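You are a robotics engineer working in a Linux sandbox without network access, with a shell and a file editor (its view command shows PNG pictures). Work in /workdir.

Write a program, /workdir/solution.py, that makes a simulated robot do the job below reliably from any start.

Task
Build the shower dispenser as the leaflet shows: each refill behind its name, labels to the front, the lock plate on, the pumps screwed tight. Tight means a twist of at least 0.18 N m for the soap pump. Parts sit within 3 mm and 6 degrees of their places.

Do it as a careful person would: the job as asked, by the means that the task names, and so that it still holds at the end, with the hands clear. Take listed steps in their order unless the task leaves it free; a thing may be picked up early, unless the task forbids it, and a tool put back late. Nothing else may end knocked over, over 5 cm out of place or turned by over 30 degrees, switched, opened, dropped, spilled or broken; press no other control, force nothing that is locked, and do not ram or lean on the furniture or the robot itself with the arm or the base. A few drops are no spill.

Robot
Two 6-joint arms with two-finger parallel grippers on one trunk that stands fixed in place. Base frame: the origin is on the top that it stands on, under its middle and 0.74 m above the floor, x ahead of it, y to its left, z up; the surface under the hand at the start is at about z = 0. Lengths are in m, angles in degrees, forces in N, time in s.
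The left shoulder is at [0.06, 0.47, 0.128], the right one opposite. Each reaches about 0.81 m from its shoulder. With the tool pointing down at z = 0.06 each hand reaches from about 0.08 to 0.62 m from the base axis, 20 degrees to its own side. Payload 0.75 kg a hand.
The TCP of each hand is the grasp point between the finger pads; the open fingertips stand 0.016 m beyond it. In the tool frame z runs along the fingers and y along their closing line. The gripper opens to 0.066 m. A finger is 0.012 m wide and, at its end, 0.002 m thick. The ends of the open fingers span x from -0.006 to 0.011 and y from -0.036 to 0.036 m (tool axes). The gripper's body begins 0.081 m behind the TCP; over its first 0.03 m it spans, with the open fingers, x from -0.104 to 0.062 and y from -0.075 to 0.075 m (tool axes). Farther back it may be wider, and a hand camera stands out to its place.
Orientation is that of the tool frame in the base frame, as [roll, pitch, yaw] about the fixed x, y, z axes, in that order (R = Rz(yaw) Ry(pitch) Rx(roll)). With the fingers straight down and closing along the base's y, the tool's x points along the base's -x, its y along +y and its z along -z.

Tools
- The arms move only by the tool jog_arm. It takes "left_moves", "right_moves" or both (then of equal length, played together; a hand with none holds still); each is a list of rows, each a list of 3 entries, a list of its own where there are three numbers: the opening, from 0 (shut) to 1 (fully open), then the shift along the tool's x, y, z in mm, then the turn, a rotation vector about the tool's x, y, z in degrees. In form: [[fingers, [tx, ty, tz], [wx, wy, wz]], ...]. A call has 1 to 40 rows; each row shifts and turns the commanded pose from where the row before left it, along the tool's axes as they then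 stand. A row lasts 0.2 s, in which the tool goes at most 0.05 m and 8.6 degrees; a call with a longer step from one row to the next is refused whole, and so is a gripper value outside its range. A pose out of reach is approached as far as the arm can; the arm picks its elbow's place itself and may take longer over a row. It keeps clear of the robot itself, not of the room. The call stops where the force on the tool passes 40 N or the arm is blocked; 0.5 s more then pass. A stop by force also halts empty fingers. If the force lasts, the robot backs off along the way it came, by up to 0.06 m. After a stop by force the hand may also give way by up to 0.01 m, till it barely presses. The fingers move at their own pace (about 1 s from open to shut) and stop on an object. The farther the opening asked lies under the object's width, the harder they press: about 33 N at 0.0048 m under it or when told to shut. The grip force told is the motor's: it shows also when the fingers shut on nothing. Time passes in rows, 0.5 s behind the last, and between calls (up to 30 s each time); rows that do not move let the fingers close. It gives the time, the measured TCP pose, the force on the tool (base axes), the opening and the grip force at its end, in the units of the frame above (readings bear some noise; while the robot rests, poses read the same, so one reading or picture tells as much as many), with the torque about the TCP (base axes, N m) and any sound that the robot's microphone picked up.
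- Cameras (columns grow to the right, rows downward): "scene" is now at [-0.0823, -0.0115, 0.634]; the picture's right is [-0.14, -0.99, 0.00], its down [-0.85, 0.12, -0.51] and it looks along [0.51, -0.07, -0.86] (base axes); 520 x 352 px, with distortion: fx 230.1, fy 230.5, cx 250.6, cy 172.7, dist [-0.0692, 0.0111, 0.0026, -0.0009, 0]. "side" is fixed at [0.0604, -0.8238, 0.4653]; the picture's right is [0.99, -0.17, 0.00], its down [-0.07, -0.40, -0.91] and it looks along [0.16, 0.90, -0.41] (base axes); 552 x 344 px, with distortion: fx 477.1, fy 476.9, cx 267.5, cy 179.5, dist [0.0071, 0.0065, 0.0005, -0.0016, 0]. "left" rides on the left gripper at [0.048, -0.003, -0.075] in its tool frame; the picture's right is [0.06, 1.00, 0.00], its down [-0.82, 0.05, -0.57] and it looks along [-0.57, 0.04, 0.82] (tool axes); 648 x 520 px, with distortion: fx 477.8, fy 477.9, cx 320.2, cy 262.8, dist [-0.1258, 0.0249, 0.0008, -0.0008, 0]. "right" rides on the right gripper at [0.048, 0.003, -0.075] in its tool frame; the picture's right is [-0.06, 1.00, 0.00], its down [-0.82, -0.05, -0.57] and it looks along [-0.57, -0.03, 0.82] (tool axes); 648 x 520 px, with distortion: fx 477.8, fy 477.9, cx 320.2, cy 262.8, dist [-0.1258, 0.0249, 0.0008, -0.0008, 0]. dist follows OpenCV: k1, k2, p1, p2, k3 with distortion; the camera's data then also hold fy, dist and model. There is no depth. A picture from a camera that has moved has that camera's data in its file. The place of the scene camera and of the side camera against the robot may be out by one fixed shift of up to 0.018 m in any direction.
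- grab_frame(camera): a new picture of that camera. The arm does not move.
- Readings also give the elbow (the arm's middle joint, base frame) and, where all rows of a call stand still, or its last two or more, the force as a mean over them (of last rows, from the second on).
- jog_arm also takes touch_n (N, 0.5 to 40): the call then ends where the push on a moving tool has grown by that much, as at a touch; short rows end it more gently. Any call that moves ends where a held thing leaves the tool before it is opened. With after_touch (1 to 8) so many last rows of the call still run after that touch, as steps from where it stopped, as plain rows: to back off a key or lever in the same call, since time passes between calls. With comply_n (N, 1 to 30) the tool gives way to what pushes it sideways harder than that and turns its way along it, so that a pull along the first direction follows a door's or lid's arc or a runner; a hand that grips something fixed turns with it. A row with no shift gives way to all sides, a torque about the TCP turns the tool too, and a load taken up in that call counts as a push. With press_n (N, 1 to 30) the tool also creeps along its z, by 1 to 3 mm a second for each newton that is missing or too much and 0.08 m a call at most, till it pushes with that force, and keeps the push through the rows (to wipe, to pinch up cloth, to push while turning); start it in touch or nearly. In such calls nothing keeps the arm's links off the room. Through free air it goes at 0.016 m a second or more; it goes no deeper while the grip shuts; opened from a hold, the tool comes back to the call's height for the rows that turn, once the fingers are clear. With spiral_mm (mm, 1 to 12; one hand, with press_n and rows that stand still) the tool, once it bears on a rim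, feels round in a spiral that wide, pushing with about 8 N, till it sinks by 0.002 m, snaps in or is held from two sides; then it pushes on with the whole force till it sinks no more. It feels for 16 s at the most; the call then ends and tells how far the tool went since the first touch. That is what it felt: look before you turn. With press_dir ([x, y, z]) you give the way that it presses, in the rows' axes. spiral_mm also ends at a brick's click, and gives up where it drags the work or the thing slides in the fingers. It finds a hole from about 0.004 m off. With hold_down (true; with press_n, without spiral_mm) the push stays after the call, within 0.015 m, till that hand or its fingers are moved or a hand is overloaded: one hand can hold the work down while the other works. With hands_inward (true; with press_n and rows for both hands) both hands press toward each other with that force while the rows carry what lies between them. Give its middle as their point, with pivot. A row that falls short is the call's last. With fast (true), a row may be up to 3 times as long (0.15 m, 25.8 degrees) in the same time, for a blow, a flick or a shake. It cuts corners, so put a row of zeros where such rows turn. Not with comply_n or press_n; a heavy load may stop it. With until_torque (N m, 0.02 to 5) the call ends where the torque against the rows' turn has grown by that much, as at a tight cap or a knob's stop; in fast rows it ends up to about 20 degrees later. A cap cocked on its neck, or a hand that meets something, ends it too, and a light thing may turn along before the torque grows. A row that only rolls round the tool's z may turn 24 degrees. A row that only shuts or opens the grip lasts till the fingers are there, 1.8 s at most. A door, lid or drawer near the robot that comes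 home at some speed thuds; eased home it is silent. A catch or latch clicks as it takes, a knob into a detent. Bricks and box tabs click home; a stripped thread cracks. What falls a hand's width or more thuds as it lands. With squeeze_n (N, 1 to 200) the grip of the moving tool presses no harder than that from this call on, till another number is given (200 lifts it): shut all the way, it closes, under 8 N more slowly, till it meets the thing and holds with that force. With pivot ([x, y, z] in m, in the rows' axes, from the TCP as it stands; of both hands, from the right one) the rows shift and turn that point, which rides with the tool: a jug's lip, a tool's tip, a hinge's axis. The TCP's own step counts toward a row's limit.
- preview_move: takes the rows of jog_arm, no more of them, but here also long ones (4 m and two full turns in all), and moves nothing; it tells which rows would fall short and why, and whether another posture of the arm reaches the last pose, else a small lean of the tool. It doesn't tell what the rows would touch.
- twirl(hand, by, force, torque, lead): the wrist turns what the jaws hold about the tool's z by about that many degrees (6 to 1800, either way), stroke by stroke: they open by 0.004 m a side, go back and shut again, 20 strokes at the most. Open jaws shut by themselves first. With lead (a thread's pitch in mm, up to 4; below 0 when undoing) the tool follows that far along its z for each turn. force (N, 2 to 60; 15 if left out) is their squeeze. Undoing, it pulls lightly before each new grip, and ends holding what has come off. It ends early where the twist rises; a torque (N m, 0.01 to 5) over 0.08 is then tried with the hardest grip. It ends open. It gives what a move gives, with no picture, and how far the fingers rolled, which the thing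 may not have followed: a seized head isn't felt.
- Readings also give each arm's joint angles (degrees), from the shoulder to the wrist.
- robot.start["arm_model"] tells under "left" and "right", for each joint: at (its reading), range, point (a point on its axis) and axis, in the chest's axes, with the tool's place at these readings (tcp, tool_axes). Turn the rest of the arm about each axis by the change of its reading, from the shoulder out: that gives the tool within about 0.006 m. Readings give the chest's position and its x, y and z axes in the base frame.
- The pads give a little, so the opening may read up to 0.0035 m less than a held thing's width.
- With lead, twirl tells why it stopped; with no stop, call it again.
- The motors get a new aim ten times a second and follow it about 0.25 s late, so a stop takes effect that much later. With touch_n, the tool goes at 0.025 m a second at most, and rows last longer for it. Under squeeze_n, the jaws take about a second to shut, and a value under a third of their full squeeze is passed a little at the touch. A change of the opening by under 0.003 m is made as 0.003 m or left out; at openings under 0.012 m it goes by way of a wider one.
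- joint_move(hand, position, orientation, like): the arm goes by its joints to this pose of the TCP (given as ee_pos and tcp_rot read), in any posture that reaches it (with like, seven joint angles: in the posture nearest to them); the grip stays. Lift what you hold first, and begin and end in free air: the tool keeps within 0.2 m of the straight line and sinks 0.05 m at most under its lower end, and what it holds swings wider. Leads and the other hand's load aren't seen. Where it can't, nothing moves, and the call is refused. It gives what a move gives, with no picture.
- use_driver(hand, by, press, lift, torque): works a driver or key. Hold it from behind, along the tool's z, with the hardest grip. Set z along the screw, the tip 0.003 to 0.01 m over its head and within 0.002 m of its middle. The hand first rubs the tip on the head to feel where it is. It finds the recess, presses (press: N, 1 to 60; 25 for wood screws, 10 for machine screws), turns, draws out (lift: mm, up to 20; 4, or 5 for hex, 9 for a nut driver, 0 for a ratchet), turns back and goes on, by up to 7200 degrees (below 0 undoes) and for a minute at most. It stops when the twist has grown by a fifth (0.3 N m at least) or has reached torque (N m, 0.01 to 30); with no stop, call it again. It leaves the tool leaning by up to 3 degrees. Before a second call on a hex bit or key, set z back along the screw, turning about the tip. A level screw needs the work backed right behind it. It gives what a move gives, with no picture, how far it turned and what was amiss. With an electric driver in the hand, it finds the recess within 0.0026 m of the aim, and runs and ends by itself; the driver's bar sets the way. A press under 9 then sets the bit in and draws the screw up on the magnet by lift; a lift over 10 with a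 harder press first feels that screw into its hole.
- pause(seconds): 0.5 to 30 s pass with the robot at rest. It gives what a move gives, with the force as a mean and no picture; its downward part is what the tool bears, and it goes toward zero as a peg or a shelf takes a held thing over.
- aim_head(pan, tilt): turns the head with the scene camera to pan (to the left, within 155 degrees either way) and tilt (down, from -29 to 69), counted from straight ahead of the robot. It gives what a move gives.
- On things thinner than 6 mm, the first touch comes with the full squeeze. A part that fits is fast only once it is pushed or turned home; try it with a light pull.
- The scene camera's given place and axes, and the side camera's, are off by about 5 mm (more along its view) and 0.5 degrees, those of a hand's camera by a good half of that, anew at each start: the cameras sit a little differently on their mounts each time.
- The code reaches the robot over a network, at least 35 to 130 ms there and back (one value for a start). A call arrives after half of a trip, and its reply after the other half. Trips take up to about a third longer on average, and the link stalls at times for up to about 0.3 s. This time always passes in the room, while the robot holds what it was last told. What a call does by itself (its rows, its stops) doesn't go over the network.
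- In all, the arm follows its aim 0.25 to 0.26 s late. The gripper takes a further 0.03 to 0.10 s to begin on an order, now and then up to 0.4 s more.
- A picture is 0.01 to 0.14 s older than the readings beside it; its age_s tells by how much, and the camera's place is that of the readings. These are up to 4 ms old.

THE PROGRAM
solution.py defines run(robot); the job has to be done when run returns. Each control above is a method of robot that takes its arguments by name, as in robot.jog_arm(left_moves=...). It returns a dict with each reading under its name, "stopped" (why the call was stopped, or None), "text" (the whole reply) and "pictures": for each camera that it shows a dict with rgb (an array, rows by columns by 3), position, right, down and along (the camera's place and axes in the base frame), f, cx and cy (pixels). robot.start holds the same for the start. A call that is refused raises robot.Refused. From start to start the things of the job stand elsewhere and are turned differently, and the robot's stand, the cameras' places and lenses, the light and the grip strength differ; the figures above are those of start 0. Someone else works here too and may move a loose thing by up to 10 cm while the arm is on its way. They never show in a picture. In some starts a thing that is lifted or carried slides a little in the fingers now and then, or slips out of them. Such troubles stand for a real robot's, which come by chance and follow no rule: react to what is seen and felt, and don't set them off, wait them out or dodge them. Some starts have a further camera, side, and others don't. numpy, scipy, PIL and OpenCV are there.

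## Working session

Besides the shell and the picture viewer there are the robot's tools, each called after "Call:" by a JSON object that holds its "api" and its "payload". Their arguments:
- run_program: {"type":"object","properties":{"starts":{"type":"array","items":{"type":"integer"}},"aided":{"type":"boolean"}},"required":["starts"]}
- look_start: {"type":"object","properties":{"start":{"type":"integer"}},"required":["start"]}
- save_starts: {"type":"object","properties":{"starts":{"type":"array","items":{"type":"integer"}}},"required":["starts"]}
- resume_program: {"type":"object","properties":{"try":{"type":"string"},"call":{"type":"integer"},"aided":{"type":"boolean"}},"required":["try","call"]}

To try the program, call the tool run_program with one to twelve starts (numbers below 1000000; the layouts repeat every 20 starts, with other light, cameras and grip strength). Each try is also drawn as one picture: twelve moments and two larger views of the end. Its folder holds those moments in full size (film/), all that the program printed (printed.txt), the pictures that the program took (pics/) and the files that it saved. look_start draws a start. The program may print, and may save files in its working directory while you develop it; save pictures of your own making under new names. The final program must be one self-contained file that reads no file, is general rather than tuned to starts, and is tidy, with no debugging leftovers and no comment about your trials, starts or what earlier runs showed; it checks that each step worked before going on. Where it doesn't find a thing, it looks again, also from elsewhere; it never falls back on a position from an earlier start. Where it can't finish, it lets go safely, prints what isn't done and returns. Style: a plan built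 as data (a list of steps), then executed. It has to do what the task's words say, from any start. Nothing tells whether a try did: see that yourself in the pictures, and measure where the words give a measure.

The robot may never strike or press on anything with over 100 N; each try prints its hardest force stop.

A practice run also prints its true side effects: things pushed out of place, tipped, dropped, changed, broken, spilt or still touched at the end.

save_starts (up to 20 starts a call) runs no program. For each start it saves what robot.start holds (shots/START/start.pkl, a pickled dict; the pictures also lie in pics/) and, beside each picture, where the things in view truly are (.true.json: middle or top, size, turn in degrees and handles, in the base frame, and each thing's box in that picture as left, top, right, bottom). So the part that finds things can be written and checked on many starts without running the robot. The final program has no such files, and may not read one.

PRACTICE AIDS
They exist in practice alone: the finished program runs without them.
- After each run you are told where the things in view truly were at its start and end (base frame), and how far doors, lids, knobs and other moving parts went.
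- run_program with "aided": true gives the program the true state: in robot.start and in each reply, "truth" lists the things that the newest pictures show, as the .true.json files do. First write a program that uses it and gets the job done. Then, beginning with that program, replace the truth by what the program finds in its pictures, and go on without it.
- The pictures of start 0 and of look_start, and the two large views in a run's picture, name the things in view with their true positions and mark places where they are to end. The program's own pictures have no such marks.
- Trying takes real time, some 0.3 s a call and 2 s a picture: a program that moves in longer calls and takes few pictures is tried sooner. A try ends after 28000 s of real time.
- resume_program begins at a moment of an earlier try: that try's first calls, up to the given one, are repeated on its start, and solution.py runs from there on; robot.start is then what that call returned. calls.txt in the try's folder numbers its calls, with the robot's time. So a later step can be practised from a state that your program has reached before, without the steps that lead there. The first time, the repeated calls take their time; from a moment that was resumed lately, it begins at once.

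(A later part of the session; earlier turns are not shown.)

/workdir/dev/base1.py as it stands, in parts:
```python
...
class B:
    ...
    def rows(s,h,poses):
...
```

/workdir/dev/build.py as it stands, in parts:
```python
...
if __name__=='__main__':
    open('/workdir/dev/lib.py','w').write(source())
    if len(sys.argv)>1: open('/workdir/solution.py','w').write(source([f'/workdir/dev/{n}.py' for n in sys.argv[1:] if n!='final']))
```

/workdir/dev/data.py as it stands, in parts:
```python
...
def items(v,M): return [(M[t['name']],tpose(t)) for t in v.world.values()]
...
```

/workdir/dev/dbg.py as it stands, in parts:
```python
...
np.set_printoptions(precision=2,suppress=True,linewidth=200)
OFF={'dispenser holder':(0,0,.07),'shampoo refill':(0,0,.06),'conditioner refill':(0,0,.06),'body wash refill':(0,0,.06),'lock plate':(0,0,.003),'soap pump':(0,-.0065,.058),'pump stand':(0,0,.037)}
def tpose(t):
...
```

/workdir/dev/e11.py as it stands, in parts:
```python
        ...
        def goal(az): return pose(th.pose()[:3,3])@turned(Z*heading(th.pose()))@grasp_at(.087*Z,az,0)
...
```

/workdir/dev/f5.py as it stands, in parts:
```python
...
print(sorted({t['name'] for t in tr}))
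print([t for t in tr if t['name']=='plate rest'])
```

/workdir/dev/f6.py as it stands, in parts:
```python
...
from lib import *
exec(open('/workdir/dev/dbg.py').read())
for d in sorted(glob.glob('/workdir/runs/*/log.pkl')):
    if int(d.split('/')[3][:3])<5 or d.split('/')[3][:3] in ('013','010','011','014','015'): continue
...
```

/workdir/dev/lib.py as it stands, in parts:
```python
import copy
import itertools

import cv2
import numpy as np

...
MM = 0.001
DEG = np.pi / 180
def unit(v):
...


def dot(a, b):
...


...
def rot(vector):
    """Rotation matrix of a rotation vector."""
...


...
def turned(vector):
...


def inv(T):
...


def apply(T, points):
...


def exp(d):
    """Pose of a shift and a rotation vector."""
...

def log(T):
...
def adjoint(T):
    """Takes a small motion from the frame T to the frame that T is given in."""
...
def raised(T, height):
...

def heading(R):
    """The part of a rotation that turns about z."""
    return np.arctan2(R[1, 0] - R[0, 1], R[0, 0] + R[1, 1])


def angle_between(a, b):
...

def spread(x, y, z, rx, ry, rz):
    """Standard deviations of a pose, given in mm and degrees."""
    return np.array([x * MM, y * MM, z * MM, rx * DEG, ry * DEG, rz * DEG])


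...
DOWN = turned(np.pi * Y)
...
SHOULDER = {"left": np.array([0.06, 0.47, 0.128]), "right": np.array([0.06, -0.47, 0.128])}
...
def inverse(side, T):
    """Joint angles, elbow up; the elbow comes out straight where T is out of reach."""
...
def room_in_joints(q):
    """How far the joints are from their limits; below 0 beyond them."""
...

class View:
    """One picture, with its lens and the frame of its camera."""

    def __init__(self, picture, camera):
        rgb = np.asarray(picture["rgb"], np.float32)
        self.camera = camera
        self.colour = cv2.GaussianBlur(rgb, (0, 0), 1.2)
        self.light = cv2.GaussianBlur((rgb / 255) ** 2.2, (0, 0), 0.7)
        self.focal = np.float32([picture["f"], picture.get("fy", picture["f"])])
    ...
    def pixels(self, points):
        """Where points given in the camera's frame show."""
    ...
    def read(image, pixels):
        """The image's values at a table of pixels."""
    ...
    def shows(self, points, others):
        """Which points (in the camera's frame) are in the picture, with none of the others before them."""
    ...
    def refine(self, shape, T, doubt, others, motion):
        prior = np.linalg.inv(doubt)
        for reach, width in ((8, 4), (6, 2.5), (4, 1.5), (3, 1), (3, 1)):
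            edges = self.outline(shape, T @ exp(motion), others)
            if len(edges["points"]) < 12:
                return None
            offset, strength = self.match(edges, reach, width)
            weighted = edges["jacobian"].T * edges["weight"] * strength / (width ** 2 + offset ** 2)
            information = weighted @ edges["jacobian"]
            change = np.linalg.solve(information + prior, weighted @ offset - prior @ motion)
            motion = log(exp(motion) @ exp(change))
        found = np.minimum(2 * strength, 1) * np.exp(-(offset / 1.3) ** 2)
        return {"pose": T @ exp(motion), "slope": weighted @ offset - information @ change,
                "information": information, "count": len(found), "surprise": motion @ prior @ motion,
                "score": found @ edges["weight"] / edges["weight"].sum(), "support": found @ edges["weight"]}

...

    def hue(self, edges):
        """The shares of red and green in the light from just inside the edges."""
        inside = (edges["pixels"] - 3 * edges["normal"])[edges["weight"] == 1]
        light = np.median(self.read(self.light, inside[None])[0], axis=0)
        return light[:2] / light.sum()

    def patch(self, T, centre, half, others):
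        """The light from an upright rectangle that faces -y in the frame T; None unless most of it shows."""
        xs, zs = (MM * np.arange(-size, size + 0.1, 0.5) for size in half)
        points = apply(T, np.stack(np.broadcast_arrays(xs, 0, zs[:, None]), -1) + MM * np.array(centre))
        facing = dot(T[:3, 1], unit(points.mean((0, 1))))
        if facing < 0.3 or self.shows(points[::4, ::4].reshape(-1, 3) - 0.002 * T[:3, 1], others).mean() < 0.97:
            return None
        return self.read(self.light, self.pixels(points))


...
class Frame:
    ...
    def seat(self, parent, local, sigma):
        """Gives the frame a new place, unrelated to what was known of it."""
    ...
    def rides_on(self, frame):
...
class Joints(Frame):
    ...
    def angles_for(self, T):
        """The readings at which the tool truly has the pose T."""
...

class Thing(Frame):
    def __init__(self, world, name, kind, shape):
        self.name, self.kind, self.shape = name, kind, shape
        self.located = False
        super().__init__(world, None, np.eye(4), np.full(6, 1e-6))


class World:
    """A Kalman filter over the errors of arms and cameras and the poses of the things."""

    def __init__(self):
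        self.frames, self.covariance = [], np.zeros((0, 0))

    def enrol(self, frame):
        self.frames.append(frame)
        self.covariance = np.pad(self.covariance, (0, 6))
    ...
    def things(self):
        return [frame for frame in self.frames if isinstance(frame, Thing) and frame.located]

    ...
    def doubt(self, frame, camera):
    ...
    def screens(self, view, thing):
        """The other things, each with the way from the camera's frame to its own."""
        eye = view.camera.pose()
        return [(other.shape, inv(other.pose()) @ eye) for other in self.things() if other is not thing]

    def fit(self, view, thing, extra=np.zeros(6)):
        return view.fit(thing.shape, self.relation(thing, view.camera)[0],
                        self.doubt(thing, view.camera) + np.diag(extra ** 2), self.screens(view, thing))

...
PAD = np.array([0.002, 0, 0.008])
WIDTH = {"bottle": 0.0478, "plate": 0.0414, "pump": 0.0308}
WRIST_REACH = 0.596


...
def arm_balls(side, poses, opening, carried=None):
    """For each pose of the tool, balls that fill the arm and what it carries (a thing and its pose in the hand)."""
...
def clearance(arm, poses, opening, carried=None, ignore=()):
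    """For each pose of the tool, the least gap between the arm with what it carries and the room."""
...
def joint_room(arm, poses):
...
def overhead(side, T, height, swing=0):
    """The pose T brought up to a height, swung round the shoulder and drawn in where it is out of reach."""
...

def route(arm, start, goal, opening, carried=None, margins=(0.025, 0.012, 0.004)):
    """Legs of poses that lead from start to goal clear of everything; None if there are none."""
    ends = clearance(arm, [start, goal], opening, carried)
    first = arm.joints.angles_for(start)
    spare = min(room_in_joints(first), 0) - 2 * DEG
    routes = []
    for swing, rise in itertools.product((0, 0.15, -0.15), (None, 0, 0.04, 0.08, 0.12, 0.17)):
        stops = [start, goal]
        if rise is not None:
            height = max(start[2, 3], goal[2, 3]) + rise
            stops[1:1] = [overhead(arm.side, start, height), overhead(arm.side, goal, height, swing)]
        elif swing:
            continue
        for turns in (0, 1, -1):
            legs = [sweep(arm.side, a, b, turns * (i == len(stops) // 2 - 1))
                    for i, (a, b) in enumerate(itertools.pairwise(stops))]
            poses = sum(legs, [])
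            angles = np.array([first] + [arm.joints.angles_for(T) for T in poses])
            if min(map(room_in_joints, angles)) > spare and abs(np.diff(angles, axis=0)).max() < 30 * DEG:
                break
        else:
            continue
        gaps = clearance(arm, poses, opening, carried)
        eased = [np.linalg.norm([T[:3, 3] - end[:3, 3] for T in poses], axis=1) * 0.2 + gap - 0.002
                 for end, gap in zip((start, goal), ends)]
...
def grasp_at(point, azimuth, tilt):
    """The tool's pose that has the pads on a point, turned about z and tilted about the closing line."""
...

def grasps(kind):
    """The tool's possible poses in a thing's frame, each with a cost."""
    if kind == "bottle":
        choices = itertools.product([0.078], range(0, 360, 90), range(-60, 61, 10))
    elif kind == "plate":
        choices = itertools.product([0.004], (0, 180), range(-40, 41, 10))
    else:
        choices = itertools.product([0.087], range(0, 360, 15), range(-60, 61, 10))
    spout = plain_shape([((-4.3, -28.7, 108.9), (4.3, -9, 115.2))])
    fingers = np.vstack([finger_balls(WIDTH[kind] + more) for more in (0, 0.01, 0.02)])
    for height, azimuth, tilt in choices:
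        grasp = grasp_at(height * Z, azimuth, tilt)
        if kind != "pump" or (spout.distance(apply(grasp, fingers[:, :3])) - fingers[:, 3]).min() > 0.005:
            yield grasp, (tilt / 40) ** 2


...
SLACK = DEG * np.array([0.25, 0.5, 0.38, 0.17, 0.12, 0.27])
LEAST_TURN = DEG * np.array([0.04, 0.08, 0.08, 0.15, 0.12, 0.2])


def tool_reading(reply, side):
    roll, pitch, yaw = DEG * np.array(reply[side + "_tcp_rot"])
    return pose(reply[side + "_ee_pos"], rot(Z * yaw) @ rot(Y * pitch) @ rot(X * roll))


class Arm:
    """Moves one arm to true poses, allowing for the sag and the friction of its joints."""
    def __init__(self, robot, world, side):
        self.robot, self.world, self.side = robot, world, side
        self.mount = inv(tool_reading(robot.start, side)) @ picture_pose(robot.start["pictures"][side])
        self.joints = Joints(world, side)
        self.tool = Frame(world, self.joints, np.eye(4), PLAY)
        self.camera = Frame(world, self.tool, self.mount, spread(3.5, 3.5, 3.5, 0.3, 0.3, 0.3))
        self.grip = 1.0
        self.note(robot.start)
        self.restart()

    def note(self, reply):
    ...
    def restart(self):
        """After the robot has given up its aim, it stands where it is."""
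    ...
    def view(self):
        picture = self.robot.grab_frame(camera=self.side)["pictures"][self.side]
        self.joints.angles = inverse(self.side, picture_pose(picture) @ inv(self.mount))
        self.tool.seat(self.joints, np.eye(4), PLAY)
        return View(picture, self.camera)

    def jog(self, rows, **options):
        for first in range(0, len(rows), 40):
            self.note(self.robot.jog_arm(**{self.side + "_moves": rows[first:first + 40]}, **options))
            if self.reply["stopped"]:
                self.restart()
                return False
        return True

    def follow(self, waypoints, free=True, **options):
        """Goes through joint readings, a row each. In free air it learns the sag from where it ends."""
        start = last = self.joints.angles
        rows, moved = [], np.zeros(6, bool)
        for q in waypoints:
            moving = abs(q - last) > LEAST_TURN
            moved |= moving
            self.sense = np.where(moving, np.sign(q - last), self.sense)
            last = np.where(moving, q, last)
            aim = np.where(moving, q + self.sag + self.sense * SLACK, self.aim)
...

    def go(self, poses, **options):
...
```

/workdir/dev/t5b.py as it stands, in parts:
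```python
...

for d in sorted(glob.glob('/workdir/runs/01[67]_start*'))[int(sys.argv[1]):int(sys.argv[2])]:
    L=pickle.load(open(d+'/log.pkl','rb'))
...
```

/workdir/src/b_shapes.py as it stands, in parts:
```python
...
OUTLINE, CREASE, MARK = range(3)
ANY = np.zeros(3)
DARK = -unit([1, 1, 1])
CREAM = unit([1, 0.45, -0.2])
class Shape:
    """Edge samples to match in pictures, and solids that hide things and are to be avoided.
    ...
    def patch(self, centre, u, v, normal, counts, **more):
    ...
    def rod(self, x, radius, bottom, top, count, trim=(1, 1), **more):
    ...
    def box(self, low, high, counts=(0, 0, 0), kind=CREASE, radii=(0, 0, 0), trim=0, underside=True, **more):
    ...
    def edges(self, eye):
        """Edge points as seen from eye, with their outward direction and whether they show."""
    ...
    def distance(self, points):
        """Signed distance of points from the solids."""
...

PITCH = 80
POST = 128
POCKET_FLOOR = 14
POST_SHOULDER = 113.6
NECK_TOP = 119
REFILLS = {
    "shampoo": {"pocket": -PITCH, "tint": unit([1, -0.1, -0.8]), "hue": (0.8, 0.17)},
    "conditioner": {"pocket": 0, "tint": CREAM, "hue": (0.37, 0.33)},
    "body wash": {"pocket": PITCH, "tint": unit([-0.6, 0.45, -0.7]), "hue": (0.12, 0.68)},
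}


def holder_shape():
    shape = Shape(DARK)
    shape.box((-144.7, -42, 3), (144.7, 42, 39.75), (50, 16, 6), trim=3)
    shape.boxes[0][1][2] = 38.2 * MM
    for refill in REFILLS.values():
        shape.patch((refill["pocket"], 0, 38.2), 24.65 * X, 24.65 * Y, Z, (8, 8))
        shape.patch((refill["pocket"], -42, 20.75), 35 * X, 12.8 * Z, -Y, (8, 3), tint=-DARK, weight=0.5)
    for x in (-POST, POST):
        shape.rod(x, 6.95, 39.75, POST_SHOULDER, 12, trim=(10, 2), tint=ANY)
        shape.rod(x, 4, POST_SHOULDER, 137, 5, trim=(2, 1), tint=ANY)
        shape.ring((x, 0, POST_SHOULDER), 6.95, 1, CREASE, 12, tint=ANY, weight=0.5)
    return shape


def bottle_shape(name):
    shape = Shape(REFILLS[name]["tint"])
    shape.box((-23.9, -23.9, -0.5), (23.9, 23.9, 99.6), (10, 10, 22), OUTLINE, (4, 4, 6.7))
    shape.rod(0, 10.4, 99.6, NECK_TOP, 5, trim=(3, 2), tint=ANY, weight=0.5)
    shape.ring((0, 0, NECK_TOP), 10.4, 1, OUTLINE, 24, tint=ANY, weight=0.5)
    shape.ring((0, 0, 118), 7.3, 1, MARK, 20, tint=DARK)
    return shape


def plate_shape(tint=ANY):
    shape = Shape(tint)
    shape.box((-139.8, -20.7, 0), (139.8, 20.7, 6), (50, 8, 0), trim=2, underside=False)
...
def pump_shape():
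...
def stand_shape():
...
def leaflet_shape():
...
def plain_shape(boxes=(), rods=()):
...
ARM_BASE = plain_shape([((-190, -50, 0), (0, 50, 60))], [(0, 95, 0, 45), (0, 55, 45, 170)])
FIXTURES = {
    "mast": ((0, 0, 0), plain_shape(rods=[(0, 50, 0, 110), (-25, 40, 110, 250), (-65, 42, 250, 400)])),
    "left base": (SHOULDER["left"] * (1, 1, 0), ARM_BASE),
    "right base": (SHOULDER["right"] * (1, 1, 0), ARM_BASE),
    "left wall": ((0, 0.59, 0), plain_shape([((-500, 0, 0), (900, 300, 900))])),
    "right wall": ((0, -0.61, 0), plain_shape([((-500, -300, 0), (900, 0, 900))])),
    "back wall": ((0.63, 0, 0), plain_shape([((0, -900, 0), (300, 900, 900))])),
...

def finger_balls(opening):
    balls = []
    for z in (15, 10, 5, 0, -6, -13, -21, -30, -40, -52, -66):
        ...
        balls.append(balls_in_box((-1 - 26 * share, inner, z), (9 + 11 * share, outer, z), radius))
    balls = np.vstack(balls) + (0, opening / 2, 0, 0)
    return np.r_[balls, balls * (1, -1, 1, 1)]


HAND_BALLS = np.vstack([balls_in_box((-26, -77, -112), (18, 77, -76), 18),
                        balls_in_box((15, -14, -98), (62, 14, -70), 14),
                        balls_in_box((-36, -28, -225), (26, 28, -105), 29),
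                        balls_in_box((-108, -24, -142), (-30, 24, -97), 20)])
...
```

```bash
cd /workdir && python - <<'E'
p='src/a_base.py'; s=open(p).read()
s=s.replace('import copy\nimport itertools\n','import copy\nimport functools\nimport itertools\nfrom dataclasses import dataclass\n')
s=s.replace('''def heading(R):''','''def about(point, vector):
    """The motion that turns by a rotation vector about a point."""
    return pose(point) @ turned(vector) @ pose(-point)


def heading(R):''')
s=s.replace('''def spread(''','''def apart(A, B):
    """The distance and the angle between two poses."""
    way = log(inv(A) @ B)
    return np.linalg.norm(way[:3]), np.linalg.norm(way[3:])


def cheapest(entries, count=None):
    """Entries that begin with a cost, in its order."""
    return sorted(entries, key=lambda entry: entry[0])[:count]


def spread(''')
open(p,'w').write(s)

p='src/b_shapes.py'; s=open(p).read()
old=s[s.index('PITCH = 80'):s.index('def bottle_shape')]
s=s.replace(old,'''PITCH = 80
POCKETS = (-PITCH, 0, PITCH)
POST = 128
POCKET_FLOOR = 14
POST_SHOULDER = 113.6
NECK_TOP = 119
STAND_HOLES = (-65, 0, 65)
SIGN = {"height": 20.75, "out": 42, "half": (28, 9)}
LABEL = {"height": 63.6, "out": 23.9, "half": (13, 20)}
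REFILLS = {
    "shampoo": {"tint": unit([1, -0.1, -0.8]), "hue": (0.77, 0.21)},
    "body wash": {"tint": unit([-0.6, 0.45, -0.7]), "hue": (0.18, 0.57)},
    "conditioner": {"tint": CREAM, "hue": (0.4, 0.34)},
}


def refill_of_hue(hue):
    return min(REFILLS, key=lambda name: np.linalg.norm(hue - REFILLS[name]["hue"]))


def holder_shape(sides=()):
    """The holder, with its name signs on the given sides along y."""
    shape = Shape(DARK)
    shape.box((-144.7, -42, 3), (144.7, 42, 39.75), (50, 16, 6), trim=3)
    shape.boxes[0][1][2] = 38.2 * MM
    for x in POCKETS:
        shape.patch((x, 0, 38.2), 24.65 * X, 24.65 * Y, Z, (8, 8))
        for side in sides:
            shape.patch((x, side * SIGN["out"], SIGN["height"]), 35 * X, 12.8 * Z, side * Y, (8, 3), tint=ANY)
    for x in (-POST, POST):
        shape.rod(x, 6.95, 39.75, POST_SHOULDER, 12, trim=(10, 2), tint=ANY)
        shape.rod(x, 4, POST_SHOULDER, 137, 5, trim=(2, 1), tint=ANY)
        shape.ring((x, 0, POST_SHOULDER), 6.95, 1, CREASE, 12, tint=ANY, weight=0.5)
    return shape


''')
s=s.replace('''    return shape


def finger_shape(opening):''','''    return shape


def finger_shape(opening):''')
s=s.replace('''def finger_balls(opening):
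    balls = []''','''def half_finger():
    balls = []''').replace('''    balls = np.vstack(balls) + (0, opening / 2, 0, 0)
    return np.r_[balls, balls * (1, -1, 1, 1)]


HAND_BALLS''','''    return np.vstack(balls)


def finger_balls(opening):
    balls = FINGER_BALLS + (0, opening / 2, 0, 0)
    return np.r_[balls, balls * (1, -1, 1, 1)]


FINGER_BALLS = half_finger()
HAND_BALLS''').replace('half_finger','one_finger')
s=s.replace('''FIXTURES = {''','''PLATE_REST = plain_shape([((-51, -34, -16), (-39, 34, -1)), ((39, -34, -16), (51, 34, -1))])
SPOUT = plain_shape([((-4.3, -28.7, 108.9), (4.3, -9, 115.2))])
FIXTURES = {''')
s=s.replace('''ARM_BASE),
    "left wall"''','''ARM_BASE),
}
WALLS = {
    "left wall"''')
open(p,'w').write(s)

p='src/c_vision.py'; s=open(p).read()
old=s[s.index('    def patch(self, T'):]
s=s.replace(old,'''    def patch(self, T, field, others):
        """The light from a field that faces -y in the frame T (given in the camera's); None unless it shows."""
        xs, zs = (np.arange(-size, size + 0.1, 0.5) for size in field["half"])
        points = apply(T, MM * np.stack(np.broadcast_arrays(xs, -field["out"], field["height"] + zs[:, None]), -1))
        probes = points[::4, ::4].reshape(-1, 3) - 2 * MM * T[:3, 1]
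        if dot(T[:3, 1], unit(probes.mean(0))) > 0.35 and self.shows(probes, others).all():
            return self.read(self.light, self.pixels(points))
        return None


''')
s=s.replace('''    def hue(self, edges):
        """The shares of red and green in the light from just inside the edges."""
        inside = (edges["pixels"] - 3 * edges["normal"])[edges["weight"] == 1]
        light = np.median(self.read(self.light, inside[None])[0], axis=0)
        return light[:2] / light.sum()
''','''    def inside(self, edges):
        """The light from just inside the edges."""
        return self.read(self.light, (edges["pixels"] - 3 * edges["normal"])[None])
''')
s=s.replace('''class View:''','''def hue_of(light):
    """The shares of red and green in most of the light."""
    light = np.median(light, axis=(0, 1))
    return light[:2] / light.sum()


def ink_in(light):
    """How much darker than their ground the darkest strokes in a patch are."""
    grey = light.mean(2)
    return 1 - np.percentile(cv2.GaussianBlur(grey, (0, 0), 1) / cv2.GaussianBlur(grey, (0, 0), 5), 4)


class View:''')
s=s.replace('''        return {"pose": T @ exp(motion), "slope"''','''        return {"pose": T @ exp(motion), "edges": edges, "slope"''').replace(''', "support": found @ edges["weight"]}''','}')
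open(p,'w').write(s)

p='src/d_world.py'; s=open(p).read()
old=s[s.index('class Thing(Frame):'):s.index('class World:')]
s=s.replace(old,'''@dataclass(eq=False)
class Place:
    """Where a thing rests: on what, how, how deep it sits in it, and how surely it takes that pose."""
    parent: Frame | None
    local: np.ndarray
    sigma: np.ndarray
    depth: float = 0
    cost: float = 0

    def pose(self):
        return self.parent.pose() @ self.local if self.parent else self.local


class Thing(Frame):
    """A thing in the room. Its doubts are given along the table's axes."""

    def __init__(self, world, name, kind, shape):
        self.name, self.kind, self.shape = name, kind, shape
        self.place = None
        super().__init__(world, None, np.eye(4), np.full(6, 1e-6))

    def put(self, place):
        self.place = place
        self.seat(place.parent, place.local, place.sigma)

    def lose(self):
        self.place = self.parent = None

    def located(self):
        return self.place is not None and (not isinstance(self.parent, Thing) or self.parent.located())

    def loosen(self, sigma):
        self.world.covariance[self.index, self.index] += level_doubt(self.pose(), sigma)

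    def middle(self):
        bounds = self.shape.bounds()
        return apply(self.pose(), (bounds.min((0, 1)) + bounds.max((0, 1))) / 2)


def level_doubt(T, sigma):
    """The covariance, in the frame T, of doubts along the table's axes."""
    A = adjoint(pose(R=T[:3, :3].T))
    return A * sigma ** 2 @ A.T


''')
s=s.replace("isinstance(frame, Thing) and frame.located]","isinstance(frame, Thing) and frame.located()]")
s=s.replace("for other in self.things() if other is not thing]","for other in self.things()\n                if other is not thing and other.kind != \"wall\"]")
s=s.replace("self.doubt(thing, view.camera) + np.diag(extra ** 2), self.screens(view, thing))","self.doubt(thing, view.camera) + level_doubt(thing.pose(), extra), self.screens(view, thing))")
open(p,'w').write(s)
E
cat > src/e_room.py <<'E'
# ---------------------------------------------------------------- the things of the job and their places

ON_TABLE = spread(3, 3, 0.2, 0.1, 0.1, 2)
LYING = turned(X * np.pi / 2)
COLLAR = 0.087
LOOSE_PUMP, TIGHT_PUMP = 0.038, 0.032


def rest(T, turn, turn_step, step, sigma=ON_TABLE):
    """A way of lying on the table: the pose, the turns and the grid step to try it at, and its doubt."""
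    return T, DEG * np.arange(0, turn, turn_step), step, sigma


RESTS = {
    "leaflet": [rest(turned(Z * -135 * DEG) @ turned(X * -30 * DEG), 90, 4, 0.012, spread(3, 3, 2, 1, 1, 2))],
    "holder": [rest(np.eye(4), 180, 5, 0.01)],
    "stand": [rest(np.eye(4), 180, 9, 0.01)],
    "bottle": [rest(np.eye(4), 90, 18, 0.008),
               rest(pose(0.0239 * Z) @ LYING @ pose(-0.05 * Z), 360, 12, 0.008, spread(3, 3, 2, 2, 2, 3))],
    "plate": [rest(pose(0.016 * Z), 180, 5, 0.008, spread(3, 3, 2, 2, 2, 2)),
              rest(np.eye(4), 180, 5, 0.008, spread(3, 3, 2, 2, 2, 2))],
    "pump": [rest(pose(0.0154 * Z) @ LYING @ turned(Z * roll * DEG) @ pose(-COLLAR * Z), 360, 12, 0.006,
                  spread(3, 3, 3, 6, 6, 6)) for roll in (-67, 67)],
}


class Room(World):
    """All things, and the places that they can take."""

    def __init__(self):
        super().__init__()
        for kind, table in (("fixture", FIXTURES), ("wall", WALLS)):
            for name, (position, shape) in table.items():
                Thing(self, name, kind, shape).put(Place(None, pose(position), np.full(6, 1e-6)))
        self.leaflet = Thing(self, "leaflet", "leaflet", leaflet_shape())
        self.holder = Thing(self, "holder", "holder", holder_shape())
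        self.stand = Thing(self, "pump stand", "stand", stand_shape())
        self.bottles = [Thing(self, name, "bottle", bottle_shape(name)) for name in REFILLS]
        self.plate = Thing(self, "lock plate", "plate", plate_shape())
        self.pumps = [Thing(self, "pump", "pump", pump_shape()) for _ in REFILLS]
        self.plate_rest = Thing(self, "plate rest", "fixture", PLATE_REST)
        self.parts = [self.leaflet, self.holder, self.stand, *self.bottles, self.plate, *self.pumps]
        self.front = None
        self.pocket_of = {}
        self.ink = {bottle: {} for bottle in self.bottles}

    def label_turn(self, bottle):
        """The turn from a bottle's -y face to the one with its label; None while that isn't known."""
        ink = self.ink[bottle]
        inked = [face for face in ink if ink[face] > INKED]
        unread = [face for face in range(4) if face not in ink]
        if inked or len(unread) == 1:
            return np.pi / 2 * (max(inked, key=ink.get) if inked else unread[0])
        return None

    def pocket(self, x, turn):
        return Place(self.holder, pose(MM * np.array([x, 0, POCKET_FLOOR])) @ turned(Z * turn),
                     spread(1, 1, 2, 1, 1, 1.5), 0.026)

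    def plate_seat(self, turn):
        return Place(self.holder, pose(POST_SHOULDER * MM * Z) @ turned(Z * turn), spread(1, 1, 3, 1, 1, 1), 0.024)

    def neck(self, bottle, turn, cost=0):
        """The place of a loose pump on a bottle, its spout turned that far from the front."""
        turn += self.front - heading(bottle.local)
        return Place(bottle, pose(LOOSE_PUMP * Z) @ turned(Z * turn), spread(1, 1, 3, 1.5, 1.5, 5), 0.081, cost)

    def stand_holes(self, pump):
        """The free holes of the stand, each with several ways for the spout to point."""
        taken = [other.local[1, 3] for other in self.pumps if other is not pump and other.parent is self.stand]
        return [Place(self.stand, pose((0, y * MM, 0.012)) @ turned(Z * turn * DEG), spread(2, 2, 1, 2, 2, 12), 0.062)
                for y in STAND_HOLES if all(abs(y * MM - other) > 0.03 for other in taken)
                for turn in range(0, 360, 30)]

    def pump_on(self, bottle):
        return next((pump for pump in self.pumps if pump.parent is bottle), None)

    def sockets(self, thing):
        """The places on other things in which a thing may be found."""
        places = []
        if thing.kind == "pump" and self.stand.located():
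            places += self.stand_holes(thing)
        if self.front is not None and self.holder.located():
            if thing.kind == "pump":
                places += [self.neck(bottle, turn * DEG) for bottle in self.bottles for turn in range(0, 360, 20)
                           if bottle.parent is self.holder and self.pump_on(bottle) in (None, thing)]
            if thing.kind == "bottle":
                places += [self.pocket(x, 0) for x in POCKETS]
            if thing.kind == "plate":
                places += [self.plate_seat(0)]
        return places

    def gap(self, thing, T):
        """How far a thing's edges, at the pose T, are from all else."""
        points = apply(T, thing.shape.table[::3, :3])
        return min(other.shape.distance(apply(inv(other.pose()), points)).min()
                   for other in self.things() if not other.rides_on(thing))

    def stops(self, thing):
        """Places at which a thing can be set down to be taken anew, the nearest first."""
        if thing.kind == "pump":
            return self.stand_holes(thing)
        places = []
        for x, y, turn in itertools.product(np.arange(0.08, 0.45, 0.04), np.arange(-0.32, 0.37, 0.04), range(8)):
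            T = pose((x, y, 0)) @ turned(Z * turn * np.pi / 4)
            gap = self.gap(thing, T)
            if gap > 0.02:
                cost = 2 * apart(T, thing.pose())[0] + max(1 - gap / 0.06, 0)
                places.append(Place(None, T, ON_TABLE, 0, cost))
        return sorted(places, key=lambda place: place.cost)


E
python - <<'E'
p='/workdir/src/e_room.py'; s=open(p).read()
s=s.replace("LOOSE_PUMP, TIGHT_PUMP = 0.038, 0.032\n","LOOSE_PUMP, TIGHT_PUMP = 0.038, 0.032\nINKED = 0.12\n"); open(p,'w').write(s)
p='/workdir/src/f_plan.py'; s=open(p).read()
s=s.replace("WRIST_REACH = 0.596\n","SPARE = 0.016\nHOVER = 0.014\nWRIST_REACH = 0.592\nSTROKE_STEP = 7.5\nCAMERA_RAY = unit([-0.4, 0, 0.92])\n")
s=s.replace('''def route(arm, start, goal, opening, carried=None, margins=(0.025, 0.012, 0.004)):
    """Legs of poses that lead from start to goal clear of everything; None if there are none."""''','''def backed(arm, T, distance=0.05):
    """The tool drawn back along its axis, and leant toward the shoulder where that is out of reach."""
    T = T @ pose(-distance * Z)
    axis = np.cross(Z, unit((SHOULDER[arm.side] - T[:3, 3]) * (1, 1, 0)))
    leans = [about(apply(T, PAD), axis * lean * DEG) @ T for lean in range(0, 9, 2)]
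    return next((lean for lean in leans if arm.joints.angles_for(lean)[2] > 31 * DEG), leans[-1])


def route(arm, start, goal, opening, carried=None, height=0, margins=(0.025, 0.012, 0.004)):
    """Legs of poses that lead from start to goal, at least that high and clear of everything, or None."""''')
s=s.replace('''            height = max(start[2, 3], goal[2, 3]) + rise
            stops[1:1] = [overhead(arm.side, start, height), overhead(arm.side, goal, height, swing)]
        elif swing:
            continue''','''            level = max(start[2, 3], goal[2, 3], height) + rise
            stops[1:1] = [overhead(arm.side, start, level), overhead(arm.side, goal, level, swing)]
        elif swing or min(start[2, 3], goal[2, 3]) < height:
            continue''')
s=s.replace('''                    for i, (a, b) in enumerate(itertools.pairwise(stops))]
''','''                    for i, (a, b) in enumerate(itertools.pairwise(stops))]
''')
old=s[s.index('def grasps(kind):'):]
s=s.replace(old,'''def clears_spout(grasp):
    fingers = np.vstack([finger_balls(WIDTH["pump"] + more) for more in (0, SPARE / 2, SPARE)])
    return (SPOUT.distance(apply(grasp, fingers[:, :3])) - fingers[:, 3]).min() > 0.005


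@functools.cache
def grasps(kind):
    """The tool's possible poses in a thing's frame, each after its cost."""
    heights, azimuths, tilts = {
        "bottle": ([0.078], range(0, 360, 90), range(-60, 61, 10)),
        "plate": ([0.006, 0.0095], (0, 180), range(-40, 41, 10)),
        "pump": ([COLLAR], range(0, 360, 15), range(-70, 71, 10)),
    }[kind]
    choices = [((tilt / 40) ** 2 + 300 * (height - heights[0]), grasp_at(height * Z, azimuth, tilt))
               for height, azimuth, tilt in itertools.product(heights, azimuths, tilts)]
    return [(cost, grasp) for cost, grasp in choices if kind != "pump" or clears_spout(grasp)]


def shortfall(value, ample):
    return max(1 - value / ample, 0) ** 2


def holds(choices, thing, T, depth):
    """Those choices (cost, arm, grasp) by which a thing at the pose T can be taken or set down."""
    for cost, arm, grasp in choices:
        poses = [T @ grasp, raised(T @ grasp, depth + HOVER)]
        if joint_room(arm, poses) > 2 * DEG:
            poses += [backed(arm, poses[0], distance) for distance in (0.025, 0.05)]
            room = joint_room(arm, poses)
            gap = clearance(arm, poses, WIDTH[thing.kind] + SPARE, ignore=(thing,)).min()
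            if room > 2 * DEG and gap > -0.004:
                yield cost + shortfall(room, 20 * DEG) + shortfall(gap, 0.008), arm, grasp


def plan_move(arms, thing, places, stops=()):
    """The cost, arm, grasp and place of the best move to one of the places; None if there is none.

    With stops, the move leads to one of them from which a second move gets to one of the places.
    """
    choices = [(cost + 0.2 * arm.parked, arm, grasp) for arm in arms for cost, grasp in grasps(thing.kind)]
    holder = next((arm for arm in arms if thing.parent is arm.tool), None)
    taken = ([(0, holder, inv(thing.local))] if holder
             else cheapest(holds(choices, thing, thing.pose(), thing.place.depth)))

    def moves_to(place, among):
        return [(cost + place.cost, arm, grasp, place)
                for cost, arm, grasp in holds(among, thing, place.pose(), place.depth)]

    moves = []
    if stops:
        given = cheapest((move[:3] for place in places for move in moves_to(place, choices)), 40)
        for stop in stops[:300]:
            first = cheapest(moves_to(stop, taken[:40]), 2)
            second = cheapest(moves_to(stop, given), 1) if first and places else [(0,)]
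            moves += [(move[0] + then[0], *move[1:]) for move in first for then in second]
            if len(moves) >= 30:
                break
    else:
        moves = [move for place in places for move in moves_to(place, taken)]
    for cost, arm, grasp, place in cheapest(moves, 25):
        lifted = arm.pose() if holder else raised(thing.pose() @ grasp, thing.place.depth + HOVER)
        hover = raised(place.pose() @ grasp, place.depth + HOVER)
        if route(arm, lifted, hover, WIDTH[thing.kind], (thing, inv(grasp))):
            return cost, arm, grasp, place
    return None


def upright_at(pump):
    """The frame that stands upright under a pump's collar and is turned as the pump is."""
    return pose(apply(pump.pose(), COLLAR * Z) - COLLAR * Z) @ turned(Z * heading(pump.pose()))


def plan_stroke(arms, pump, wanted, slip=0):
    """The arm, the grasp and the degrees of the best clockwise stroke; the fingers may slip by so much."""
    T, count, strokes = upright_at(pump), int(360 / STROKE_STEP), []
    for arm, tilt in itertools.product(arms, range(-40, 41, 10)):
        ring = [grasp_at(COLLAR * Z, -i * STROKE_STEP, tilt) for i in range(count)]
        rooms = np.array([joint_room(arm, [T @ grasp, backed(arm, T @ grasp)]) for grasp in ring])
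        fine, gaps = rooms > 3 * DEG, np.zeros(count)
        if not fine.any():
            continue
        poses = [P for grasp in itertools.compress(ring, fine) for P in (T @ grasp, backed(arm, T @ grasp, 0.025))]
        gaps[fine] = clearance(arm, poses, WIDTH["pump"] + SPARE, ignore=(pump,)).reshape(-1, 2).min(1)
        fine &= gaps > 0.002
        clear = np.array([clears_spout(grasp) for grasp in ring])
        for first in np.flatnonzero(fine):
            if np.roll(clear, -first)[:int(slip / STROKE_STEP) + 1].all():
                steps = min(np.roll(fine, -first).argmin(), int(np.ceil(wanted / STROKE_STEP)) + 1)
                turn = min((steps - 1) * STROKE_STEP, wanted)
                strain = (shortfall(np.roll(rooms, -first)[:steps].min(), 15 * DEG)
                          + shortfall(np.roll(gaps, -first)[:steps].min(), 0.008))
                aside = abs(np.cos(first * STROKE_STEP * DEG + slip * DEG / 2))
                strokes.append((1.5 * abs(tilt) + 30 * (arm.parked + strain + aside) - turn, arm, ring[first], turn))
    return next((stroke[1:] for stroke in cheapest(strokes) if stroke[3] >= min(wanted, 30)), None)


def vantages(arm, point, facing, rng, distances=(0.19, 0.28)):
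    """Poses of the tool, after their costs, whose camera looks at a point, from the side it faces if given."""
    for _ in range(500):
        lean = rot(X * rng.normal(0, 15 * DEG)) @ rot(Y * rng.uniform(-45 * DEG, 20 * DEG))
        R = rot(Z * rng.uniform(-np.pi, np.pi)) @ DOWN[:3, :3] @ lean
        sight = R @ CAMERA_RAY
        if facing is None or dot(sight, facing) < -0.5:
            T = pose(point - rng.uniform(*distances) * sight - R @ arm.camera.local[:3, 3], R)
            angles = arm.joints.angles_for(T)
            if room_in_joints(angles) > 6 * DEG:
                way = abs(angles - arm.joints.angles).max() / np.pi + arm.parked
                yield way + (angle_between(R[:, 2], -Z) / (60 * DEG)) ** 2 + rng.uniform(0, 0.5), arm, T


''')
open(p,'w').write(s)

p='/workdir/src/g_arm.py'; s=open(p).read()
s=s.replace('''def tool_reading(''','''PARKED = {side: pose((0.33, 0.39 * k, 0.28)) @ turned(Z * -15 * k * DEG) @ DOWN
          for side, k in (("left", 1), ("right", -1))}


class Trouble(Exception):
    """What keeps a step from going on."""


def tool_reading(''').replace("0.12, 0.2])\n\n\nPARKED","0.12, 0.2])\nPARKED")
s=s.replace("        self.grip = 1.0\n","        self.grip, self.parked, self.other = 1.0, False, None\n")
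old=s[s.index('    def jog(self'):s.index('    def follow(self')]
s=s.replace(old,'''    def load(self):
        return next((thing for thing in self.world.things() if thing.parent is self.tool), None)

    def carried(self):
        return self.load() and (self.load(), self.load().local)

    def balls(self):
        return arm_balls(self.side, [self.pose()], self.opening)[0]

    def jog(self, rows, **options):
        """Runs the rows; False if they ended on the torque asked for."""
        for first in range(0, len(rows), 40):
            self.note(self.robot.jog_arm(**{self.side + "_moves": rows[first:first + 40]}, **options))
            stop, load = self.reply["stopped"], self.load()
            if stop:
                self.restart()
            if load and self.opening < 0.004:
                load.lose()
                raise Trouble(f"the {load.name} slipped out of the fingers")
            if stop and "torque" not in stop:
                raise Trouble(stop)
            if stop:
                return False
        return True

''')
s=s.rstrip()+'''

    def way_to(self, goal, height=0):
        return route(self, self.pose(), goal, self.opening, self.carried(), height)

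    def travel(self, goal, height=0):
        """Goes to a pose round all that is in the way, once the other arm has made room."""
        legs = self.way_to(goal, height)
        if legs is None:
            raise Trouble("no clear way was found")
        if goal is not PARKED[self.side]:
            self.other.park()
        self.parked = goal is PARKED[self.side]
        for leg in legs:
            if len(leg) > 1 or apart(self.pose(), leg[0])[0] > 0.004 or leg is legs[-1]:
                self.go(leg)

    def park(self):
        if not self.parked:
            self.travel(PARKED[self.side], height=0.24)


'''
open(p,'w').write(s)
E
python dev/build.py
cat > dev/mock.py <<'E'
import sys,glob; sys.path.insert(0,'/workdir/dev')
from lib import *
exec(open('/workdir/dev/dbg.py').read())
def truth_room(d):
    L=pickle.load(open(d+'/log.pkl','rb'))
    class Rb: start=L[0][2]
    tr=[o for n,k,o in L if n=='grab_frame' and k['camera']=='scene'][2]['truth']
    w=Room(); arms=[Arm(Rb,w,s) for s in SHOULDER]; arms[0].other,arms[1].other=arms[::-1]
    for a in arms: a.joints.angles=inverse(a.side,PARKED[a.side]); a.parked=True
    by=lambda n:[t for t in tr if t['name']==n]
    for th,n in ((w.holder,'dispenser holder'),(w.stand,'pump stand'),(w.plate,'lock plate'),*[(b,b.name+' refill') for b in w.bottles]): th.put(Place(None,tpose(by(n)[0]),ON_TABLE))
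    w.plate_rest.put(Place(None,w.plate.pose(),ON_TABLE))
    for p,t in zip(w.pumps,by('soap pump')):
        if t['tilt']<20: p.put(Place(w.stand,inv(w.stand.pose())@tpose(t),ON_TABLE,.062))
        else: p.put(Place(None,pose((.345,-.36,0))@turned(Z*-50*DEG)@RESTS['pump'][1][0],ON_TABLE))
    lf=[t for n,k,o in L for t in o.get('truth',[]) if t['name']=='leaflet'][0]
    w.leaflet.put(Place(None,pose(lf['centre']*np.array([1,1,0]))@turned(Z*lf['yaw']*DEG)@pose((0,-.0965,0))@turned(X*-30*DEG),ON_TABLE))
    w.front=0; w.pocket_of=dict(zip(('shampoo','conditioner','body wash'),POCKETS))
    return w,arms
E
cat > dev/t7.py <<'E'
exec(open('/workdir/dev/mock.py').read())
def show(m): return 'NONE' if m is None else '%s%.0f/%.1f'%(m[1].side[0],angle_between(m[2][:3,2],-Z)/DEG,m[0])
for d in sorted(glob.glob('/workdir/runs/01[67]_start*'))[int(sys.argv[1]):int(sys.argv[2])]:
    w,arms=truth_room(d); out=[]; t0=time.time()
    def do(th,places):
        m=plan_move(arms,th,places); s=show(m)
        if m is None or m[0]>3:
            r=plan_move(arms,th,places,w.stops(th)); s+='(relay '+show(r)+')'
        out.append(s); th.put(m[3] if m else places[0])
    order=sorted(w.bottles,key=lambda b:w.pocket(w.pocket_of[b.name],0).pose()[1,3])
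    for b in order: do(b,[w.pocket(w.pocket_of[b.name],0)])
    out.append('|'); do(w.plate,[w.plate_seat(k) for k in (0,np.pi)])
    for b,p in zip(order[::-1],sorted(w.pumps,key=lambda p:p.parent is None)):
        out.append('|'); do(p,[w.neck(b,0)]); left=690; S=[]
        while left>0 and len(S)<14:
            s=plan_stroke(arms,p,left)
            if s is None: S.append('NONE'); break
            S.append('%s%.0f:%.0f'%(s[0].side[0],angle_between(s[1][:3,2],-Z)/DEG,s[2])); left-=s[2]; p.local=p.local@turned(-Z*s[2]*DEG)
        s=plan_stroke(arms,p,55,30); S.append('F '+('NONE' if s is None else '%s%.0f:%.0f'%(s[0].side[0],angle_between(s[1][:3,2],-Z)/DEG,s[2]))); p.local=p.local@turned(-Z*30*DEG)
        out.append(' '.join(S))
    print(d[-3:],' '.join(out),'%.0fs'%(time.time()-t0),flush=True)
E
(python dev/t7.py 0 10 > tmp/o1 2>&1 & python dev/t7.py 10 20 > tmp/o2 2>&1; wait; cat tmp/o1 tmp/o2)
```

```text
120 r40/1.2 l30/0.8 l10/0.3 | r0/0.3 | r30/0.8 r0:315 r0:322 r0:52 F r0:55 | r0/0.3 r0:315 r0:322 r0:52 F r0:55 | r0/0.2 r0:322 r0:322 r0:45 F r0:55 10s
121 NONE(relay l0/2.1) l30/0.8 l10/0.5 | r0/0.3 | r20/0.6 l10:172 l10:172 l10:172 l10:172 F r10:55 | r10/0.3 r0:322 r0:322 r0:45 F r0:55 | r0/0.2 r0:322 r0:322 r0:45 F r0:55 13s
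122 l30/0.8 l10/0.6 l0/0.2 | r0/0.3 | r40/2.7 r0:322 r0:322 l0:45 F l0:55 | r10/0.3 r0:322 r0:322 r0:45 F r0:55 | r0/0.2 r0:315 r0:322 r0:52 F r0:55 11s
123 r30/0.8 NONE(relay l0/1.5) l20/0.5 | r0/0.3 | r20/0.5 r0:322 r0:322 r0:45 F r0:55 | r0/0.2 r0:322 r0:322 r0:45 F r0:55 | r0/0.2 r0:322 r0:322 r0:45 F r0:55 12s
124 l30/0.8 l10/0.3 l0/0.2 | r10/0.4 | l70/3.9(relay r0/2.0) l0:232 l0:322 l0:135 F l0:55 | r30/0.8 r10:158 l20:150 l30:158 l30:158 r10:68 F r10:52 | r0/0.3 r0:308 r0:322 r0:60 F r0:55 12s
125 l10/0.3 l10/0.3 l0/0.2 | l30/1.5 | r30/0.8 l0:240 l0:330 l0:120 F l0:55 | r10/0.3 r0:292 r0:322 r0:75 F l0:55 | r0/0.2 r0:292 r0:322 r0:75 F r0:55 11s
126 r40/1.2 l30/0.8 l10/0.3 | r0/0.3 | r20/0.8 r10:172 l10:180 l10:180 l10:158 F l0:55 | r0/0.2 r0:315 r0:330 r0:45 F r0:55 | r0/0.2 r0:315 r0:322 r0:52 F r0:55 10s
127 l30/0.8 l10/0.3 l0/0.2 | l10/0.4 | r40/1.2 l0:255 l0:322 l0:112 F l0:55 | r20/0.5 l0:262 l0:322 l0:105 F l0:55 | r10/0.3 r0:330 r0:330 r0:30 F r0:55 10s
128 l20/0.5 l0/0.2 l0/0.2 | l10/0.3 | r70/4.5(relay NONE) l0:240 l0:322 l0:128 F l0:55 | r40/1.5 l0:248 l0:322 l0:120 F l0:55 | r10/0.3 r0:315 r0:322 r0:52 F r0:55 11s
129 l10/0.3 l0/0.2 l0/0.2 | l0/0.3 | r40/1.2 l0:240 l0:330 l0:120 F l0:55 | r20/0.5 l0:248 l0:330 l0:112 F l0:55 | r10/0.3 r0:315 r0:322 r0:52 F r0:55 10s
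130 l30/1.1 l10/0.3 l0/0.2 | r0/0.3 | r30/3.2(relay r0/1.4) l0:232 l0:322 l0:135 F l0:55 | r10/0.4 r0:292 r0:322 r0:75 F r0:55 | r0/0.2 r0:292 r0:322 r0:75 F r0:55 11s
131 r50/2.3 l20/0.5 l0/0.2 | r0/0.3 | r30/0.9 l0:255 l0:322 l0:112 F l0:55 | r10/0.3 r0:315 r0:322 r0:52 F r0:55 | r0/0.2 r0:322 r0:322 r0:45 F r0:55 10s
132 l40/1.6 l20/0.5 l10/0.3 | r0/0.3 | r30/1.0 l0:248 l0:322 l0:120 F l0:55 | r10/0.3 r0:315 r0:322 r0:52 F r0:55 | r0/0.2 r0:322 r0:330 r0:38 F r0:55 10s
133 NONE(relay l0/2.7) l30/1.0 l10/0.3 | r10/0.3 | r30/0.8 l20:150 l20:150 l20:150 r30:112 l10:112 r20:15 F l10:55 | r20/0.5 r0:322 r0:322 r0:45 F r0:55 | r0/0.2 r0:330 r0:330 r0:30 F r0:55 13s
134 r40/2.2 l30/0.8 l10/0.3 | r0/0.3 | r20/0.5 l10:150 l20:158 r10:120 r10:172 r10:90 F r10:55 | r10/0.3 r0:322 r0:322 r0:45 F r0:55 | r0/0.2 r0:322 r0:322 r0:45 F r0:55 10s
135 l10/0.3 l0/0.2 l10/0.3 | l0/0.3 | r40/1.2 l0:248 l0:330 l0:112 F l0:55 | r20/0.5 l0:248 l0:322 l0:120 F l0:55 | NONE(relay r50/2.8) r0:315 r0:322 r0:52 F r0:55 12s
136 l30/0.9 l10/0.3 l0/0.3 | r0/0.3 | r30/0.8 l0:255 l0:322 l0:112 F l0:55 | r10/0.3 r0:322 r0:322 r0:45 F r0:55 | r0/0.2 r0:322 r0:322 r0:45 F r0:55 10s
137 r30/1.4 l20/0.5 l0/0.2 | r0/0.3 | r20/0.5 r0:315 r0:322 l0:52 F l0:55 | r0/0.2 r0:322 r0:322 r0:45 F r0:55 | r0/0.2 r0:322 r0:322 r0:45 F r0:55 10s
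138 l30/0.8 l10/0.3 l10/0.4 | r0/0.3 | r20/0.6 l0:285 l0:330 l0:75 F l0:55 | r10/0.3 r0:322 r0:330 r0:38 F r0:55 | r0/0.2 r0:322 r0:330 r0:38 F r0:55 10s
139 l30/0.8 l10/0.3 l10/0.3 | r10/0.3 | r40/1.2 l0:240 l0:322 l0:128 F l0:55 | r20/0.5 l20:158 l20:158 l20:158 r10:120 r10:98 F r10:55 | r10/0.3 r0:322 r0:330 r0:38 F r0:55 11s
```

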